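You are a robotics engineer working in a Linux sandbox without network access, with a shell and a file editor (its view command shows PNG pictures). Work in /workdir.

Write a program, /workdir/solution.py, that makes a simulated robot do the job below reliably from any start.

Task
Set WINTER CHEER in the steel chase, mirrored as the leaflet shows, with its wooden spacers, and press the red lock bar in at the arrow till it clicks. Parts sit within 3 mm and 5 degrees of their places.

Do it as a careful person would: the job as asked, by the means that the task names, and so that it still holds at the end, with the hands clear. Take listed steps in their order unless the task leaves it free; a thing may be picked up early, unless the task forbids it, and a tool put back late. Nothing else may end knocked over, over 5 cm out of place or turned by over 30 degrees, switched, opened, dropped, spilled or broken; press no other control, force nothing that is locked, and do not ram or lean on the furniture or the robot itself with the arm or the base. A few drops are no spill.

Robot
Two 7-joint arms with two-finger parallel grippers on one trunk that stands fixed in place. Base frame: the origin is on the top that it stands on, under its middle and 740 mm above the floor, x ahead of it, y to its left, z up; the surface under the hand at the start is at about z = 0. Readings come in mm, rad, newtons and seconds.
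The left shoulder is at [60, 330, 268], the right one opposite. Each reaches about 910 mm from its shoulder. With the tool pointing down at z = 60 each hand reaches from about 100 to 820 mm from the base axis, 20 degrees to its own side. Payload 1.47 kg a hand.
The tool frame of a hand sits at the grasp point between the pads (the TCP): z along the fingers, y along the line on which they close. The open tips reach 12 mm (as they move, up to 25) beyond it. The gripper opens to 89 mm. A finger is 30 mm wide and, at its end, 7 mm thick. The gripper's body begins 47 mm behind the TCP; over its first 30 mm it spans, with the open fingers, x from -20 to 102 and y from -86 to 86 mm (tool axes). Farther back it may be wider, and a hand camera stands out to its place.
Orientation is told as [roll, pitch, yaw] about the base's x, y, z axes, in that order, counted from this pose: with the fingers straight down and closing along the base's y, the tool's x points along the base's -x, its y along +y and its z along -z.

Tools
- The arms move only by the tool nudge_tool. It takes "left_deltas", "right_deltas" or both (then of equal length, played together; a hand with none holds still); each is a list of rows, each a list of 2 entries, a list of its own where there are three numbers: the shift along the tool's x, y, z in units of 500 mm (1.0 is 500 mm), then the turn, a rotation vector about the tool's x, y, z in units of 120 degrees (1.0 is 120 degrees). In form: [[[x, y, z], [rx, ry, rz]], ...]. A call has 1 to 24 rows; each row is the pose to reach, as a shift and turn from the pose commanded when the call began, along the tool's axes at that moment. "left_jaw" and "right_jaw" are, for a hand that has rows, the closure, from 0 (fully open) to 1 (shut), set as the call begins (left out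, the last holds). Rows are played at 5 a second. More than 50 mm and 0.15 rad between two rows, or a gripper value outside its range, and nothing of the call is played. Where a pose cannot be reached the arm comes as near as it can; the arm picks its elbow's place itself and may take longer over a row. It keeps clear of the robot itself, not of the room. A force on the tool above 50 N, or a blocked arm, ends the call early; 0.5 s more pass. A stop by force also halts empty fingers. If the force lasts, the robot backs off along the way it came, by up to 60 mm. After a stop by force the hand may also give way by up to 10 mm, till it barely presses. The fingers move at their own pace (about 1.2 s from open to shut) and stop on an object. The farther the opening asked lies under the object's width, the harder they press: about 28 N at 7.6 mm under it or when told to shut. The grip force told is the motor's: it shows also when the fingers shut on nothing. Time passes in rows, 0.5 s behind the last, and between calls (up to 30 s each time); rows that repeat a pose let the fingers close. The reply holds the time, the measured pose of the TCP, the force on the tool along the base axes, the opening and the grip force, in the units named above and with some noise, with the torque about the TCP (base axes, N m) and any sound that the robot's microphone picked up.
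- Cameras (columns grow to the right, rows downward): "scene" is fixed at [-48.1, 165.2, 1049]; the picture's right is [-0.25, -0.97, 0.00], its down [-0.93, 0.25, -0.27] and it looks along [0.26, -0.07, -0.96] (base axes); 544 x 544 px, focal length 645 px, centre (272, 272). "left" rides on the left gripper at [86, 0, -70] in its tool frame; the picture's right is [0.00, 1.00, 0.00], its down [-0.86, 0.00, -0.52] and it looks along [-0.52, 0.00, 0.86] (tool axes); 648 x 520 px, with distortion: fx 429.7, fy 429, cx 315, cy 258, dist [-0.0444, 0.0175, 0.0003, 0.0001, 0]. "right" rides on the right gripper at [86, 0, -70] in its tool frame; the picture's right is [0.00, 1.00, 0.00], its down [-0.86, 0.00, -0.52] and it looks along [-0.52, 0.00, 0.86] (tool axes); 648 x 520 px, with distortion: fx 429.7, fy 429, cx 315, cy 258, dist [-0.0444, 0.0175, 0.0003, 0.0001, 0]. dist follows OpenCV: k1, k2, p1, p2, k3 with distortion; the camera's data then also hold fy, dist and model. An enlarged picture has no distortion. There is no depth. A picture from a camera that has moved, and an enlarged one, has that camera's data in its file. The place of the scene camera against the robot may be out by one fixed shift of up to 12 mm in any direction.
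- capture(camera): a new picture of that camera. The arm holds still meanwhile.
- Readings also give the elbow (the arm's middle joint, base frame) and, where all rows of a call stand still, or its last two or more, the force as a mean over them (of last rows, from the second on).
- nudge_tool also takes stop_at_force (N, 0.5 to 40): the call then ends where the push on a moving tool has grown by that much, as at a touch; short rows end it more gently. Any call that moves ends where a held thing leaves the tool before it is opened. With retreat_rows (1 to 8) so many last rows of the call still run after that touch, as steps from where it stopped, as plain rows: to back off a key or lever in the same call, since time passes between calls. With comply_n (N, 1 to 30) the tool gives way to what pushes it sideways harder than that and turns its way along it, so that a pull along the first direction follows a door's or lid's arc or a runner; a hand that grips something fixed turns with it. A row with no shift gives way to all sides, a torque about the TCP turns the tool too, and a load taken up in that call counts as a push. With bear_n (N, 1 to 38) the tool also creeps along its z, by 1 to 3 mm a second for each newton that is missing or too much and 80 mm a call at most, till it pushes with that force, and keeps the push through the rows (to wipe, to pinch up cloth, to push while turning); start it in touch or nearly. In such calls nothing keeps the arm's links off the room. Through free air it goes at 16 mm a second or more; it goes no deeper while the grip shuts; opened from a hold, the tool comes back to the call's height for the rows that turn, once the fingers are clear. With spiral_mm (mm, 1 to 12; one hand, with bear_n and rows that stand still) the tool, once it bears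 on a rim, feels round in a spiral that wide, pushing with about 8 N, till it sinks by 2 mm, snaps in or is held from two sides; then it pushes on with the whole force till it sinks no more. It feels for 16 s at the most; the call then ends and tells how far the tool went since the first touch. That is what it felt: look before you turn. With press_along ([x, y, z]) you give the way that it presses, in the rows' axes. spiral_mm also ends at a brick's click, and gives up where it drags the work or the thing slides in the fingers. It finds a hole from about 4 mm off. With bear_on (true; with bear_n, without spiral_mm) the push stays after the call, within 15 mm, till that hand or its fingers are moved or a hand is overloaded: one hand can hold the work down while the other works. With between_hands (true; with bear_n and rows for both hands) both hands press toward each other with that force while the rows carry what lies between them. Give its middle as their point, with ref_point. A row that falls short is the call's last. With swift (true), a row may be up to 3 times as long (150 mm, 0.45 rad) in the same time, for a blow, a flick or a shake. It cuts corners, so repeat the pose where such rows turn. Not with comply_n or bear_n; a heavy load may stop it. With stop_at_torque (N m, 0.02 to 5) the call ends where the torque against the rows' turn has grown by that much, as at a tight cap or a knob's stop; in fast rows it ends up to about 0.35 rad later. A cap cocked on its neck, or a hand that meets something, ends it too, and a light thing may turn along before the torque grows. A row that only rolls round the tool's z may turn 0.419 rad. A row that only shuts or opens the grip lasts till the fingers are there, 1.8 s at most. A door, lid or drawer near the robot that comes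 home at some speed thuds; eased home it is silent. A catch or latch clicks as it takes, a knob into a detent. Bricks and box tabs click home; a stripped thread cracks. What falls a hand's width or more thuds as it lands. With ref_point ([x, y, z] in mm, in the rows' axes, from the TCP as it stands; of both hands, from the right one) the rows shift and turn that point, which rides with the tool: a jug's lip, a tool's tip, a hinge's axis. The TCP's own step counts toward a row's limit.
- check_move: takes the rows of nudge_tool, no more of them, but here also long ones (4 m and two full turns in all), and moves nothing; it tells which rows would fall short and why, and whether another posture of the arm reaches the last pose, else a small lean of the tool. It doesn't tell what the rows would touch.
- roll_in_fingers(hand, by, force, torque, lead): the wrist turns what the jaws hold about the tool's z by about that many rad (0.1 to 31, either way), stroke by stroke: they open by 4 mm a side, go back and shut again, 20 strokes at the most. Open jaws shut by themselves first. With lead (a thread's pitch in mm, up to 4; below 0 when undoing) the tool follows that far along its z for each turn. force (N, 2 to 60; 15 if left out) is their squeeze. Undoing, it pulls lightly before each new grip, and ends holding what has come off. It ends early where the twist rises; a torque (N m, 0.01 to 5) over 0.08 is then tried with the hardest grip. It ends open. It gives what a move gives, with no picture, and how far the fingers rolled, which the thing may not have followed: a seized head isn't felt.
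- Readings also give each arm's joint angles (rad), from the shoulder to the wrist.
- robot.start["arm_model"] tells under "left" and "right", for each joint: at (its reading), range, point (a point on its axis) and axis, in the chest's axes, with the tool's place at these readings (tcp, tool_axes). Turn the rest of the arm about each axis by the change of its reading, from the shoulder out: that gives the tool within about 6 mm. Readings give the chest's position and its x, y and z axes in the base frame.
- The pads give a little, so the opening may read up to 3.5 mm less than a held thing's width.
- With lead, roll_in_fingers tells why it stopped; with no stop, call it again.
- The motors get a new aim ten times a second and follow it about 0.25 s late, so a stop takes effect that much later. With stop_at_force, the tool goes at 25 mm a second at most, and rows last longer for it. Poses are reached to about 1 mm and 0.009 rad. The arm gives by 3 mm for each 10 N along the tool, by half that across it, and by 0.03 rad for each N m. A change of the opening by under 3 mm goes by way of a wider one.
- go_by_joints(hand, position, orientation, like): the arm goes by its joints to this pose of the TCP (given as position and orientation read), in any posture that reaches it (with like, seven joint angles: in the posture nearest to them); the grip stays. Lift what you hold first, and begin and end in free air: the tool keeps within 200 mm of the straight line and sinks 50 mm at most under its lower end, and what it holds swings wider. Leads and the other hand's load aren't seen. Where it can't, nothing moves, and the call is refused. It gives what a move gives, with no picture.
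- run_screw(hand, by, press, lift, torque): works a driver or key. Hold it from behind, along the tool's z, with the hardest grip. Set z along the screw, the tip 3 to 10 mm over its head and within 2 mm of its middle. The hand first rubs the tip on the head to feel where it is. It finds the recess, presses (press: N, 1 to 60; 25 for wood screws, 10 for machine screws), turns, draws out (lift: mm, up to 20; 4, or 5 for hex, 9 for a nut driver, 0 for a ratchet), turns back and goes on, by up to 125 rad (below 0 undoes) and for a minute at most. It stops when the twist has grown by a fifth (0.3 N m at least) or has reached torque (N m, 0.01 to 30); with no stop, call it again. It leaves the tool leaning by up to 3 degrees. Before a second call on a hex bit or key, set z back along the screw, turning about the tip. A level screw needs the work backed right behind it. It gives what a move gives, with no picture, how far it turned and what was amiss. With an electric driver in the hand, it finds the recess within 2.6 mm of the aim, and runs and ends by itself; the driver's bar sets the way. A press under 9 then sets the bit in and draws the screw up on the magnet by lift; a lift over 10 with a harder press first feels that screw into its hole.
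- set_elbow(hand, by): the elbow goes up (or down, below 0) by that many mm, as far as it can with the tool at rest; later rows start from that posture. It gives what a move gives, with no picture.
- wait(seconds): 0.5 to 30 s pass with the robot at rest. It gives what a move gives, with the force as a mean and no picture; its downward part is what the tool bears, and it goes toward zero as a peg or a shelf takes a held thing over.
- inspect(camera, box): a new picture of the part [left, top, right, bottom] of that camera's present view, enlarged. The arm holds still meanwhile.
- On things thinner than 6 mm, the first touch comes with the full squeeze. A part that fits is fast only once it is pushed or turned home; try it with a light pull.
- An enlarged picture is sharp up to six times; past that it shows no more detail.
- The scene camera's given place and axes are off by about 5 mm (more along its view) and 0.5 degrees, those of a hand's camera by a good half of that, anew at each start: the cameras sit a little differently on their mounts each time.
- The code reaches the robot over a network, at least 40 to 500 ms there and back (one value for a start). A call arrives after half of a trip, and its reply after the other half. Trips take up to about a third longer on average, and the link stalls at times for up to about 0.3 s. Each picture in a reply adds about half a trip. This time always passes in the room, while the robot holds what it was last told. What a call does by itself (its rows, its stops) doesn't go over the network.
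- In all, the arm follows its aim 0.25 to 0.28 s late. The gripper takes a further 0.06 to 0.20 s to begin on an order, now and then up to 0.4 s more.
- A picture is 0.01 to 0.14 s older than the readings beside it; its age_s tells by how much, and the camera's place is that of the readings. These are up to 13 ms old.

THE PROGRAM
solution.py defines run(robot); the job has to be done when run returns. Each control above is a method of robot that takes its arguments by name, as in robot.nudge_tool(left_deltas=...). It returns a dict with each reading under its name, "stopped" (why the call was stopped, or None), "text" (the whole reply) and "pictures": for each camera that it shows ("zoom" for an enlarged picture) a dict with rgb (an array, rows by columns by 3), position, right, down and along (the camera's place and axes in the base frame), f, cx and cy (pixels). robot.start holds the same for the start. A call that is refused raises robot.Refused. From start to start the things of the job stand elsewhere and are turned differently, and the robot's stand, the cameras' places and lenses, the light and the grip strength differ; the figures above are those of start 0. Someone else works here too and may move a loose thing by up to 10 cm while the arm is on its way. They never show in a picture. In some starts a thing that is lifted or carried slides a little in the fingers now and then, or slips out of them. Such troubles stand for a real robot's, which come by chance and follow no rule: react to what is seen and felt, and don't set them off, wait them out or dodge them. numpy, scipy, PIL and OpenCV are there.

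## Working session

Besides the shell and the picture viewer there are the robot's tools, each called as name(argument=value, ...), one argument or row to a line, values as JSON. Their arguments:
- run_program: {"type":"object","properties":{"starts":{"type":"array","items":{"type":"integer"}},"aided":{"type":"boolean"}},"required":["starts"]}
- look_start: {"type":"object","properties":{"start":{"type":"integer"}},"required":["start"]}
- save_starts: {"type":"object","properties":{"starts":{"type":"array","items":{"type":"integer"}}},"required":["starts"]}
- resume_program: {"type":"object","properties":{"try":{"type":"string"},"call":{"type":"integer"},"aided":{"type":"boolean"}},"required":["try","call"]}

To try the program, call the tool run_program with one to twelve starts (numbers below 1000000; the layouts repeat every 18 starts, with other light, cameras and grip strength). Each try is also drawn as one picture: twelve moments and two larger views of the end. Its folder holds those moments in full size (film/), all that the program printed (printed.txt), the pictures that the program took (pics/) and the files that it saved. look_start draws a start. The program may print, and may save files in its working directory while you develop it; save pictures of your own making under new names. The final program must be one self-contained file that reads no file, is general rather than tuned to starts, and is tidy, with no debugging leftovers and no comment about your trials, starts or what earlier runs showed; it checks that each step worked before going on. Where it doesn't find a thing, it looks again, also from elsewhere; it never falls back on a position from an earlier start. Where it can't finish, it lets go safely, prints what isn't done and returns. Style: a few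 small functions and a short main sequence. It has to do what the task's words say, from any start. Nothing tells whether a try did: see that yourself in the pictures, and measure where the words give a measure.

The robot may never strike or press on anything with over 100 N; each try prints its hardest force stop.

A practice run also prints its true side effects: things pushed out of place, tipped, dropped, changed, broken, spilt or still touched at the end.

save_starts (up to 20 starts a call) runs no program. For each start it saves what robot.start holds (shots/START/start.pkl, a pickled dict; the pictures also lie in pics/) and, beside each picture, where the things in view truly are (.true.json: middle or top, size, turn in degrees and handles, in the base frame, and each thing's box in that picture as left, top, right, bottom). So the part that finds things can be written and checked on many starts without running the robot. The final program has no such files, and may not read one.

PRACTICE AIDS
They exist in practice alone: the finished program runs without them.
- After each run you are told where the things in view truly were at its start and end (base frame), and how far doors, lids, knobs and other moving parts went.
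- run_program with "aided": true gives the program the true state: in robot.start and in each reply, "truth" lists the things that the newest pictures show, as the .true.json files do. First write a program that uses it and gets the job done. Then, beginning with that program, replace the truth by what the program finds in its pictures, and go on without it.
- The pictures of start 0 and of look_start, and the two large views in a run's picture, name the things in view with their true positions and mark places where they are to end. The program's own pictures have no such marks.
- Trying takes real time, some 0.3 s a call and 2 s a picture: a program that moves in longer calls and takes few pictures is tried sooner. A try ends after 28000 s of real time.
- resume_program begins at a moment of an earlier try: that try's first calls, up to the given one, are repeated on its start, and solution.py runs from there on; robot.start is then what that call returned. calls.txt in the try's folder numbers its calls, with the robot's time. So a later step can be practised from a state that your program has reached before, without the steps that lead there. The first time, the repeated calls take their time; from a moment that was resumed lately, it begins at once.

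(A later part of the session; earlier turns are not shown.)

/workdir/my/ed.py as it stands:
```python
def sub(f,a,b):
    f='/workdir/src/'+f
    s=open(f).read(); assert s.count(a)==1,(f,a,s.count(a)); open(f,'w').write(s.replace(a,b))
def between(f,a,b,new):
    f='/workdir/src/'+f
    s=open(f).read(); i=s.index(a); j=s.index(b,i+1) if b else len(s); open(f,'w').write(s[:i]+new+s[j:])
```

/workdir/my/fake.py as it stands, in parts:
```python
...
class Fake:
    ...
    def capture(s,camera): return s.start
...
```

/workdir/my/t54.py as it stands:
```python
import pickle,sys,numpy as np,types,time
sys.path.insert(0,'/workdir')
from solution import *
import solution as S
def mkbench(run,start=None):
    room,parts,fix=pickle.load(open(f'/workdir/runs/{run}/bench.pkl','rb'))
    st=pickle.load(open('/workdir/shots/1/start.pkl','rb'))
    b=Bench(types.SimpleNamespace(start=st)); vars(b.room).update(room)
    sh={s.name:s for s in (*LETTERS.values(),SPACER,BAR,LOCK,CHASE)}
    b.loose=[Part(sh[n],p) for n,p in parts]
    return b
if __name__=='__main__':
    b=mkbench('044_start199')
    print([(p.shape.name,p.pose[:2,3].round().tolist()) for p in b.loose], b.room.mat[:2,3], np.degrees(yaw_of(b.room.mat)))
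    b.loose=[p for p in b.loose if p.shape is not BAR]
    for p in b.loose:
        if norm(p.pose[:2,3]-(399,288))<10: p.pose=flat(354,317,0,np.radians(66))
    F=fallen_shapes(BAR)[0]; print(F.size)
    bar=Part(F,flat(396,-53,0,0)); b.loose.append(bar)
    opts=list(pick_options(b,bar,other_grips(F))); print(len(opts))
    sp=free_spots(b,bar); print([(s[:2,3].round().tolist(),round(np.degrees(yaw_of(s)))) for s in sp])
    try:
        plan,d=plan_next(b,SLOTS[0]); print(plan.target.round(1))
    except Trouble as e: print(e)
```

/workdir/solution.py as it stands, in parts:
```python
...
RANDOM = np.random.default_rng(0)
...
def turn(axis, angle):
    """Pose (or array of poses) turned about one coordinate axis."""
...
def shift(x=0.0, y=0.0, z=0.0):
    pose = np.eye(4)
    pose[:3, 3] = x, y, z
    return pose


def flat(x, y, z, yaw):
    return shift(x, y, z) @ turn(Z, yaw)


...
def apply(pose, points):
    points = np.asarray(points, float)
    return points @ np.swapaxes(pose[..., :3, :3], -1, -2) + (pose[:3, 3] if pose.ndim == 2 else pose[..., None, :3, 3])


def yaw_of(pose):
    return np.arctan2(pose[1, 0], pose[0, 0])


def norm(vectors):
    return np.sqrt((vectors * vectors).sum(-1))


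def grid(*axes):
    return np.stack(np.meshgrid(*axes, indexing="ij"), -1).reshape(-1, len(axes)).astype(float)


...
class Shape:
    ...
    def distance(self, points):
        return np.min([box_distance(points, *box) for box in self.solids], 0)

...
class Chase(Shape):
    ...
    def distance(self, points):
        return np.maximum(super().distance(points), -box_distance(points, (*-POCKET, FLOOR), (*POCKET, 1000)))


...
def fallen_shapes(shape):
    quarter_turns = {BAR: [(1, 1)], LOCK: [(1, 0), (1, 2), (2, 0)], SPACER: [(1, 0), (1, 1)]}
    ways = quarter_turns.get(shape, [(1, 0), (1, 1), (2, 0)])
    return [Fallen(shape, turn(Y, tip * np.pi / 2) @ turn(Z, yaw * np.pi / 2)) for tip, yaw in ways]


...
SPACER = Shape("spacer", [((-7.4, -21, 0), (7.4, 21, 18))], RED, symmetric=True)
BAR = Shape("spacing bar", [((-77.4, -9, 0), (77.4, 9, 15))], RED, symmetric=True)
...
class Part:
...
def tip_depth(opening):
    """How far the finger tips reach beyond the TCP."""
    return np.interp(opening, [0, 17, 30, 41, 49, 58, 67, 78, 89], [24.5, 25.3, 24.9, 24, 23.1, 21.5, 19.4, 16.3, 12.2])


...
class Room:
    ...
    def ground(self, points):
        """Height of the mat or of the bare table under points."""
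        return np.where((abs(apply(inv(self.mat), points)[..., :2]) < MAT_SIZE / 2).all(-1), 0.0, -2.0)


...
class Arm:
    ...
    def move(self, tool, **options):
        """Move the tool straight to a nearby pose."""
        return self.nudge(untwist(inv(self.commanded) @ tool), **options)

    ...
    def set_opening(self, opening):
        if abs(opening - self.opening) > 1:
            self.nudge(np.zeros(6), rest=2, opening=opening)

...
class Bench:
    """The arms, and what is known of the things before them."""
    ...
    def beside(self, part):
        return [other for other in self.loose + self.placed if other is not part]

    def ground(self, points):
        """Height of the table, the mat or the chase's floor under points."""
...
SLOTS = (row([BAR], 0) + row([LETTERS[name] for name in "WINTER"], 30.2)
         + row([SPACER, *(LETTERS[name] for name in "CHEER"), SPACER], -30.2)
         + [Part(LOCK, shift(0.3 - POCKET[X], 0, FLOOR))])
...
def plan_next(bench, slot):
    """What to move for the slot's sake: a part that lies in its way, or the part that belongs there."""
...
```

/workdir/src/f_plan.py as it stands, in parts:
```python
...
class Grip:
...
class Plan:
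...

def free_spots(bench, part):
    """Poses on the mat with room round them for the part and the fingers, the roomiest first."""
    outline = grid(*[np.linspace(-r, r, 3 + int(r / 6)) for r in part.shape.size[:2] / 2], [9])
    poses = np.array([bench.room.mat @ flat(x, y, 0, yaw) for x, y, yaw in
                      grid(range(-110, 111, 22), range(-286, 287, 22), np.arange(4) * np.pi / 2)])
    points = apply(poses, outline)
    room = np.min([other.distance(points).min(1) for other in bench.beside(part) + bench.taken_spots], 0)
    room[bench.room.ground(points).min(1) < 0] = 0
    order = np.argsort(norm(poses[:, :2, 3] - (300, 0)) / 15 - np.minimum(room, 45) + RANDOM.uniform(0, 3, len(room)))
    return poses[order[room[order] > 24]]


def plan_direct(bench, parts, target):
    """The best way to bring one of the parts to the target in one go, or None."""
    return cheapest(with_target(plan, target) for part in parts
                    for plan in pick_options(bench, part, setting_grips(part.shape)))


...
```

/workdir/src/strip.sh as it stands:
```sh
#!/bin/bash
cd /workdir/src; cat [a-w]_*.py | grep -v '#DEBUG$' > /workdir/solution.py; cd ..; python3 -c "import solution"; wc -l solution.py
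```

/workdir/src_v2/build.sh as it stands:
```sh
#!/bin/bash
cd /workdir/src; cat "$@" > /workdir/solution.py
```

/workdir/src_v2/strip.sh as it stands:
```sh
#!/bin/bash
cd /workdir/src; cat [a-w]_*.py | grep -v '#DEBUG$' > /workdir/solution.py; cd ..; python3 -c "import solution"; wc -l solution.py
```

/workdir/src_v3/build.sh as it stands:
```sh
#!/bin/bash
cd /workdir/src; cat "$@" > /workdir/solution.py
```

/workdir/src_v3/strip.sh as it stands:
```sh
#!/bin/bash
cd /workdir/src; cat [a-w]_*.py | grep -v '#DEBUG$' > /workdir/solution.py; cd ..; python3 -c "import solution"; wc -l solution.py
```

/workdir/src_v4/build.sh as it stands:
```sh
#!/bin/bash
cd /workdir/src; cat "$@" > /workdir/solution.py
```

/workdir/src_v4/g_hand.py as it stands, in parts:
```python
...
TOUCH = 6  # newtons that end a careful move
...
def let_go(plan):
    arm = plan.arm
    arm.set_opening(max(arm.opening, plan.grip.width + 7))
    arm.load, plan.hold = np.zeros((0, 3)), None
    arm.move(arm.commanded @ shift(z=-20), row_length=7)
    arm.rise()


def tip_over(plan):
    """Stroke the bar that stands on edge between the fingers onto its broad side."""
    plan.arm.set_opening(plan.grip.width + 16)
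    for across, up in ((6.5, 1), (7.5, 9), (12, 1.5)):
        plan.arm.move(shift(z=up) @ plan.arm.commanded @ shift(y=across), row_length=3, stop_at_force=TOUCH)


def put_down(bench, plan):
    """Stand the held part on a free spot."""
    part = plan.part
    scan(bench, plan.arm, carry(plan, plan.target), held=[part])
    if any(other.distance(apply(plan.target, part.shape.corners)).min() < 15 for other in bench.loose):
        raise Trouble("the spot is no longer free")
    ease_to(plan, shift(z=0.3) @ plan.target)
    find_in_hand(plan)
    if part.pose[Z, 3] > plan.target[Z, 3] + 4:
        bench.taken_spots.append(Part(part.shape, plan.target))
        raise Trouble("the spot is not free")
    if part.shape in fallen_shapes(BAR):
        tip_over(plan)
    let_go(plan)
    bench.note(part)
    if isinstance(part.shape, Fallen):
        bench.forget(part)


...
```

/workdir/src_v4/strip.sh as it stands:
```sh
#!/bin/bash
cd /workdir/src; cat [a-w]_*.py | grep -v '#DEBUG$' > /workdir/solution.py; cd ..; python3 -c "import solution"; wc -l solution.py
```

```bash
cd /workdir; uptime; grep -n -E "TROUBLE|ASIDE|PLAN" runs/049_start217/log.txt | cut -c1-260 | head -30; tail -1 runs/049_start217/log.txt | cut -c1-100; cat runs/049_start217/printed.txt
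```

```text
 07:09:29 up 18:20,  0 users,  load average: 0.25, 0.11, 0.49
173:141 PLAN spacing bar(404.5 -61.8 -0.1 / -2.9 -0.3 109.8) 0.90 0.94; right (-0.0 0.0 30.3 / 180.0 0.0 180.0) 0.75 direct
181:147 TROUBLE the spacing bar is not where it was seen
183:147 TROUBLE2 the spacing bar is not where it was seen
194:155 PLAN spacing bar(398.4 33.3 0.1 / -1.8 -0.7 109.0) 0.96 0.97; right (-0.0 0.0 37.1 / 180.0 0.0 180.0) 3.06 (394.0 -54.0 0.0 / 0.0 0.0 -90.0)
202:161 TROUBLE there is no room for the fingers
205:163 TROUBLE2 there is no room for the fingers
210:166 PLAN spacing bar(397.9 33.5 0.1 / 0.2 0.5 108.8) 0.96 0.97; right (-8.7 0.0 31.4 / 180.0 -20.1 -0.0) 4.37 (394.0 -54.0 0.0 / 0.0 0.0 90.0)
238:187 PLAN spacing bar(394.2 -54.2 1.5 / -1.3 0.2 90.0) 0.96 0.97; right (0.0 -0.0 30.3 / 180.0 0.0 -0.0) 0.88 direct
278:213 PLAN W(386.9 -275.8 -3.4 / 0.1 0.5 -80.8) 0.97 0.88; left (0.0 -0.0 37.2 / 180.0 0.0 -0.0) 1.05 direct
323:243 PLAN I(177.0 148.9 0.3 / -0.3 -0.1 141.7) 0.95 0.99; right (-10.2 0.0 38.7 / 180.0 0.0 180.0) 3.36 direct
374:277 PLAN N(161.7 -31.0 -1.6 / -3.5 -0.3 84.7) 0.97 0.97; right (0.0 -0.0 33.1 / 180.0 0.0 -0.0) 3.45 (416.0 -32.0 0.0 / 0.0 0.0 90.0)
413:303 PLAN N(415.8 -32.3 -0.5 / -0.1 -0.1 89.7) 0.97 0.97; right (-4.0 0.0 37.2 / 180.0 0.0 180.0) 1.42 direct
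457:332 PLAN T(151.4 -114.3 -2.5 / 3.4 2.1 -130.0) 0.99 0.91; left (-5.3 -0.0 37.2 / 180.0 0.0 -0.0) 1.45 direct
505:363 PLAN E(396.3 290.0 0.8 / 0.6 0.0 66.8) 0.97 0.97; left (-5.8 -0.0 37.2 / 180.0 0.0 -0.0) 1.29 direct
551:394 PLAN R(278.5 -197.8 -1.3 / -0.7 -0.6 170.3) 0.93 0.90; right (-4.1 0.0 37.2 / 180.0 0.0 180.0) 1.13 direct
601:424 PLAN spacer(147.0 39.1 -2.8 / -1.5 0.8 45.0) 0.95 0.97; left (-9.8 -0.0 36.1 / 180.0 0.0 -0.0) 2.46 direct
651:454 PLAN C(79.8 -92.0 -2.9 / 1.0 0.1 -83.5) 0.97 0.85; left (-4.2 -0.0 37.2 / 180.0 0.0 -0.0) 3.39 direct
703:485 PLAN H(439.1 60.9 -0.4 / -0.1 0.0 -47.1) 0.97 0.96; left (-4.0 -0.0 37.2 / 180.0 0.0 -0.0) 2.32 direct
754:516 PLAN E(159.1 -286.3 -3.7 / -3.0 -1.7 60.8) 0.98 0.86; left (8.2 -0.0 31.6 / 180.0 20.1 -0.0) 4.96 (416.0 12.0 0.0 / 0.0 0.0 90.0)
756:518 TROUBLE go_by_joints was refused for the left arm: it found no way there; nothing moved
758:519 TROUBLE2 go_by_joints was refused for the left arm: it found no way there; nothing moved
773:523 PLAN E(159.1 -286.3 -3.7 / -3.0 -1.7 60.8) 0.98 0.86; left (-0.0 -8.6 32.8 / -180.0 20.1 -90.0) 5.03 (416.0 12.0 0.0 / 0.0 0.0 -90.0)
776:525 TROUBLE go_by_joints was refused for the left arm: it found no way there; nothing moved
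778:526 TROUBLE2 go_by_joints was refused for the left arm: it found no way there; nothing moved
807:545 PLAN E(498.2 245.2 -1.4 / 1.2 1.0 36.9) 0.98 0.83; left (0.0 14.0 34.3 / 180.0 0.0 90.0) 3.67 (416.0 -10.0 0.0 / 0.0 0.0 180.0)
849:573 PLAN E(416.2 -10.4 0.8 / 0.4 0.3 -179.9) 0.98 0.83; left (-5.8 -0.0 37.2 / 180.0 0.0 -0.0) 1.53 direct
900:607 PLAN E(158.1 -286.7 -0.3 / -3.4 -1.3 60.7) 0.98 0.83; left (17.2 -0.0 31.6 / 180.0 20.1 -0.0) 5.36 (416.0 12.0 0.0 / 0.0 0.0 90.0)
942:637 PLAN E(416.2 12.0 0.2 / 0.1 0.0 90.3) 0.98 0.83; left (-5.8 -0.0 37.2 / 180.0 0.0 -0.0) 1.62 direct
994:670 PLAN R(92.9 -19.8 -2.2 / 0.1 0.5 64.4) 0.97 0.93; left (-0.0 -8.6 32.7 / -180.0 20.1 -90.0) 5.17 (416.0 -10.0 0.0 / 0.0 0.0 180.0)
1036:696 PLAN R(416.0 -10.7 1.0 / 0.2 -0.1 -179.9) 0.97 0.93; left (-4.0 -0.0 37.2 / 180.0 0.0 -0.0) 1.4 direct
873 leg left 1241.0 (446.9 294.3 620.7 / -174.3 -12.1 -1.2) off 0.01 err [ 0.23 -1.   -1.17] w 89.1 
```

```bash
cd /workdir/my; python3 - <<'EOF'
from ed import *
between('g_hand.py', 'def tip_over(plan):', 'def put_down(bench, plan):', '''def tip_over(bench, plan):
    """Lay the bar that stands on edge between the fingers flat: one bears on its far edge and draws that over."""
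    arm, tool = plan.arm, plan.arm.commanded
    tips, ways = apply(tool, (0, 0, tip_depth(plan.grip.width))), (tool[:3, Y], -tool[:3, Y])
    way = max(ways, key=lambda way: min(other.distance(tips + 30 * way) for other in [bench.room, *bench.loose]))
    arm.set_opening(plan.grip.width + 8)
    for step in ((0, 0, 17), -8 * way):
        arm.move(shift(*step) @ arm.commanded, row_length=7)
    if not arm.move(shift(z=-19) @ arm.commanded, row_length=0.8, stop_at_force=TOUCH / 2):
        for across, down in ((0, 2.5), (6, 0), (7, 2), (12, 1)):
            arm.move(shift(*across * way - (0, 0, down)) @ arm.commanded, row_length=2, stop_at_force=3 * TOUCH)


''')
sub('g_hand.py', '        tip_over(plan)\n', '        tip_over(bench, plan)\n')
sub('g_hand.py', 'part.shape.corners)).min() < 15 for other', 'part.shape.corners)).min() < 10 for other')
between('f_plan.py', 'def free_spots(bench, part):', 'def plan_direct(', '''def free_spots(bench, part):
    """Poses on the mat with room round them for the part and the fingers. Tight and skew ones come last."""
    outline = grid(*[np.linspace(-r, r, 3 + int(r / 6)) for r in part.shape.size[:2] / 2], [9])
    square = grid(range(-110, 111, 22), range(-286, 287, 22), np.arange(4) * np.pi / 2)
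    skew = square + RANDOM.uniform(-1, 1, square.shape) * (11, 11, np.pi / 4)
    poses = np.array([bench.room.mat @ flat(x, y, 0, yaw) for x, y, yaw in np.r_[square, skew]])
    points = apply(poses, outline)
    room = np.min([other.distance(points).min(1) for other in bench.beside(part) + bench.taken_spots], 0)
    room[bench.room.ground(points).min(1) < 0] = 0
    cost = norm(poses[:, :2, 3] - (300, 0)) / 15 - np.minimum(room, 45) + RANDOM.uniform(0, 3, len(room))
    order = np.lexsort((cost, np.repeat((0, 1), len(square)), room <= 24))
    return poses[order[room[order] > 13]]


''')
EOF
cd ../src; cat > x_tip.py <<'EOF'

def run(robot):
    bench = Bench(robot)
    arm = min(bench.arms, key=lambda a: a.tool[2, 3]); start = arm.commanded
    def show(tag=''):
        r = robot.capture(camera=arm.side); t = r['truth']; t = t['things'] if isinstance(t, dict) else t
        for t in t:
            if t['name'] == 'spacing bar': print(tag, t['centre'], t['yaw'], t['tilt'], t['foot_top_z'])
    plan = Plan(0, None, arm, Grip(None, 15, 0), 0, None)
    if MODE == 1:
        bench.loose = [Part(SPACER, shift(*apply(start, (0, -40, 35))))]
        arm.set_opening(31)
        arm.move(start @ shift(45, 0, 25) @ turn(Y, 0.35) @ shift(z=-27)); arm.set_opening(5); show('regrip')
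    tip_over(bench, plan); let_go(plan); show('end')
MODE = 0
EOF
./build.sh [a-w]_*.py z_debug.py x_tip.py; grep -n -A12 "^def tip_over" ../solution.py
```

```text
1477:def tip_over(bench, plan):
1478-    """Lay the bar that stands on edge between the fingers flat: one bears on its far edge and draws that over."""
1479-    arm, tool = plan.arm, plan.arm.commanded
1480-    tips, ways = apply(tool, (0, 0, tip_depth(plan.grip.width))), (tool[:3, Y], -tool[:3, Y])
1481-    way = max(ways, key=lambda way: min(other.distance(tips + 30 * way) for other in [bench.room, *bench.loose]))
1482-    arm.set_opening(plan.grip.width + 8)
1483-    for step in ((0, 0, 17), -8 * way):
1484-        arm.move(shift(*step) @ arm.commanded, row_length=7)
1485-    if not arm.move(shift(z=-19) @ arm.commanded, row_length=0.8, stop_at_force=TOUCH / 2):
1486-        for across, down in ((0, 2.5), (6, 0), (7, 2), (12, 1)):
1487-            arm.move(shift(*across * way - (0, 0, down)) @ arm.commanded, row_length=2, stop_at_force=3 * TOUCH)
1488-
1489-
```

resume_program(
  try="045_start217",
  call=172,
  aided=true,
)

```text
start 217: the program ran to its end; ended at 319 s after 11 calls; force stops 0; side effects: none; picture: runs/050_start217/film.png
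truly, at the start (base frame, mm): steel chase middle [274.0, -6.0, 8.0], turned -91.0 degrees; letter w block middle [387.0, -276.0, 12.0], turned -81.0 degrees; letter i block middle [174.0, 151.0, 12.0], turned 142.0 degrees; letter n block middle [159.0, -29.0, 11.0], turned 85.0 degrees; letter t block middle [149.0, -113.0, 11.0], turned -130.0 degrees; letter e block middle [502.0, 243.0, 10.0], turned 37.0 degrees; letter r block middle [278.0, -198.0, 12.0], turned 170.0 degrees; spacing block middle [145.0, 41.0, 7.0], turned -135.0 degrees; letter c block middle [77.0, -91.0, 10.0], turned -83.0 degrees; letter h block middle [437.0, 63.0, 12.0], turned -47.0 degrees; letter e block middle [399.0, 288.0, 12.0], turned 67.0 degrees; letter e block middle [157.0, -286.0, 11.0], turned 61.0 degrees; letter r block middle [91.0, -18.0, 10.0], turned 64.0 degrees; spacing block middle [176.0, -421.0, 7.0], turned 107.0 degrees; spacing bar middle [403.0, -55.0, 8.0], turned -70.0 degrees; lock bar middle [338.0, 187.0, 10.0], turned 129.0 degrees
truly, at the end (base frame, mm): steel chase middle [274.0, -6.0, 8.0], turned -91.0 degrees; letter i block middle [174.0, 151.0, 12.0], turned 142.0 degrees; letter n block middle [159.0, -29.0, 11.0], turned 85.0 degrees; letter t block middle [149.0, -113.0, 11.0], turned -130.0 degrees; letter e block middle [502.0, 243.0, 10.0], turned 37.0 degrees; letter r block middle [278.0, -198.0, 12.0], turned 170.0 degrees; spacing block middle [145.0, 41.0, 7.0], turned -135.0 degrees; letter c block middle [77.0, -91.0, 10.0], turned -83.0 degrees; letter h block middle [437.0, 63.0, 12.0], turned -47.0 degrees; letter e block middle [354.0, 317.0, 12.0], turned 66.0 degrees; letter r block middle [91.0, -18.0, 10.0],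 turned 64.0 degrees; spacing bar middle [379.0, -52.0, 8.0], turned 90.0 degrees; lock bar middle [338.0, 187.0, 10.0], turned 129.0 degrees; letter f block middle [378.0, -167.0, 12.0], turned -89.0 degrees; leaflet middle [579.0, -17.0, 131.0], turned -90.0 degrees; letter m block middle [221.0, -229.0, 12.0], turned -93.0 degrees
end [379.0, -52.0, 8.0] 90.0 0 [0.0, 15.0]
```

```bash
cd /workdir/src; sed -i 's/^MODE = 0/MODE = 1/; s/    if MODE == 1:/    if MODE == 1:\n        bench.room.leaflet = shift(520)/' x_tip.py; ./build.sh [a-w]_*.py z_debug.py x_tip.py
```

```text
(no output)
```

resume_program(
  try="045_start217",
  call=172,
  aided=true,
)

```text
start 217: the program ran to its end; ended at 324 s after 15 calls; force stops 0; side effects: none; picture: runs/051_start217/film.png
truly, at the start (base frame, mm): steel chase middle [274.0, -6.0, 8.0], turned -91.0 degrees; letter w block middle [387.0, -276.0, 12.0], turned -81.0 degrees; letter i block middle [174.0, 151.0, 12.0], turned 142.0 degrees; letter n block middle [159.0, -29.0, 11.0], turned 85.0 degrees; letter t block middle [149.0, -113.0, 11.0], turned -130.0 degrees; letter e block middle [502.0, 243.0, 10.0], turned 37.0 degrees; letter r block middle [278.0, -198.0, 12.0], turned 170.0 degrees; spacing block middle [145.0, 41.0, 7.0], turned -135.0 degrees; letter c block middle [77.0, -91.0, 10.0], turned -83.0 degrees; letter h block middle [437.0, 63.0, 12.0], turned -47.0 degrees; letter e block middle [399.0, 288.0, 12.0], turned 67.0 degrees; letter e block middle [157.0, -286.0, 11.0], turned 61.0 degrees; letter r block middle [91.0, -18.0, 10.0], turned 64.0 degrees; spacing block middle [176.0, -421.0, 7.0], turned 107.0 degrees; spacing bar middle [403.0, -55.0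, 8.0], turned -70.0 degrees; lock bar middle [338.0, 187.0, 10.0], turned 129.0 degrees
truly, at the end (base frame, mm): 
regrip [394.0, -53.0, 9.0] 90.0 90 [0.0, 18.0]
```

```bash
cd /workdir; ls runs/051_start217/pics; cut -c1-170 runs/051_start217/log.txt | tail -12; python3 - <<'EOF'
import cv2,glob,numpy as np
f=sorted(glob.glob('/workdir/runs/051_start217/pics/*right*.png'))[-2:]
g=sorted(glob.glob('/workdir/runs/050_start217/pics/*right*.png'))[-1:]
cv2.imwrite('/workdir/my/b1.png',np.hstack([cv2.imread(x)[::2,::2] for x in f+g]))
EOF
```

```text
205_right.json
205_right.png
209_right.json
209_right.png
221_right.json
221_right.png
2 nudge right 305.5 [35.74  0.   -0.36] -> (393.7 -17.2 35.8 / -179.6 -20.5 90.1) err [-0.95 -0.04 -0.21] F [0.  0.4 0.3] w 31.3 0.2 
3 nudge right 307.4 [0. 0. 0.] -> (394.2 -17.1 36.1 / -179.6 -20.5 90.1) err [-0.45  0.06  0.09] F [-0.1  0.2  0.5] w 14.8 26.9 
6 nudge right 309.4 [0. 0. 0.] -> (394.1 -17.2 36.1 / -179.6 -20.5 90.0) err [-0.55 -0.04  0.09] F [-0.1 -0.2  0. ] w 22.7 0.1 
7 nudge right 310.7 [  5.94  -0.15 -15.93] -> (394.1 -17.8 52.1 / -179.6 -20.5 90.1) err [-0.55 -0.64 -0.91] F [ 0.3 -0.2  0. ] w 22.7 0.1 
7 nudge right 311.8 [ 0. -8.  0.] -> (387.1 -18.4 53.7 / -179.7 -20.5 90.1) err [ 0.45 -1.25  0.61] F [ 0.  -0.7  0. ] w 22.7 0.1 
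9 nudge right 315.1 [-6.64  0.17 17.8 ] -> (387.4 -17.8 46.7 / -179.6 -20.5 90.1) err [0. 0. 0.] F [-0.3  0.2  0.9] w 22.7 0.0 stopped in row 13 (right hand): the force o
10 nudge right 316.2 [-0.88  0.02  2.34] -> (388.3 -17.9 46.3 / -179.8 -20.5 90.1) err [ 0.9 -0.1  2.1] F [-0.1 -0.3  4. ] w 22.7 0.3 
11 nudge right 317.6 [-0.04  6.    0.  ] -> (393.9 -17.8 45.6 / -179.8 -20.5 90.0) err [0.5  0.01 1.45] F [1.4 0.9 3. ] w 23.3 0.3 
12 nudge right 319.1 [-0.74  7.01  1.88] -> (399.2 -18.0 41.6 / -179.6 -20.5 90.0) err [-1.2  -0.19 -0.48] F [0.  0.4 0.9] w 22.4 0.1 
13 nudge right 321.3 [-0.42 12.01  0.94] -> (411.6 -17.6 41.4 / -179.6 -20.5 90.1) err [-0.8   0.23  0.42] F [-0.5  0.4 -0.6] w 22.4 0.1 
14 nudge right 322.6 [  0.   0. -20.] -> (411.6 -24.6 59.6 / -179.6 -20.5 90.0) err [-0.95  0.24 -0.11] F [ 0.   0.4 -0.1] w 22.4 0.1 
14 nudge right 323.5 [  4.08  -0.08 -10.9 ] -> (411.8 -24.0 71.0 / -179.7 -20.5 90.1) err [-0.75  0.84 -0.34] F [ 0.7 -0.8 -0.6] w 22.4 0.0 
```

View /workdir/my/b1.png

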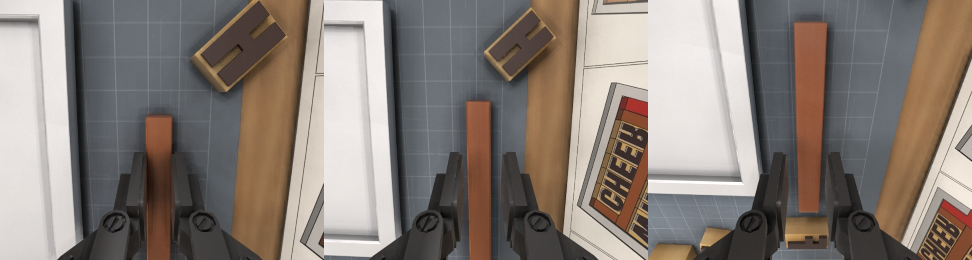

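```bash
cd /workdir; src/strip.sh; awk 'length>120' solution.py; grep -n -E "DEBUG|pickle| log\(|truth" solution.py; cat > my/t55.py <<'EOF'
from t54 import *
b=mkbench('044_start199')
b.loose=[p for p in b.loose if p.shape is not BAR]
for p in b.loose:
    if p.shape.name=='F': p.pose=shift(y=5)@p.pose
F=fallen_shapes(BAR)[0]
bar=Part(F,flat(396,-53,0,0)); b.loose.append(bar)
for i in range(3):
    t=time.time(); sp=free_spots(b,bar); print(len(sp), round(time.time()-t,2))
    try:
        plan,d=plan_next(b,SLOTS[0]); print(plan.target[:3,3].round(1), np.degrees(yaw_of(plan.target)), time.time()-t)
    except Trouble as e: print(e); b.loose.append(bar)
EOF
cd my; python3 t55.py; md5sum ../solution.py
```

```text
1870 solution.py
60 0.48
[419.6 -66.2   0. ] -167.77205221241232 2.1184489727020264
65 0.44
[272.  198.6   0. ] 141.59972894542634 2.0406060218811035
63 0.44
[408.  -41.5   0. ] 16.85177506151636 2.0637989044189453
8ffdda03ff38cee72b5b108fe8eef2ba  ../solution.py
```

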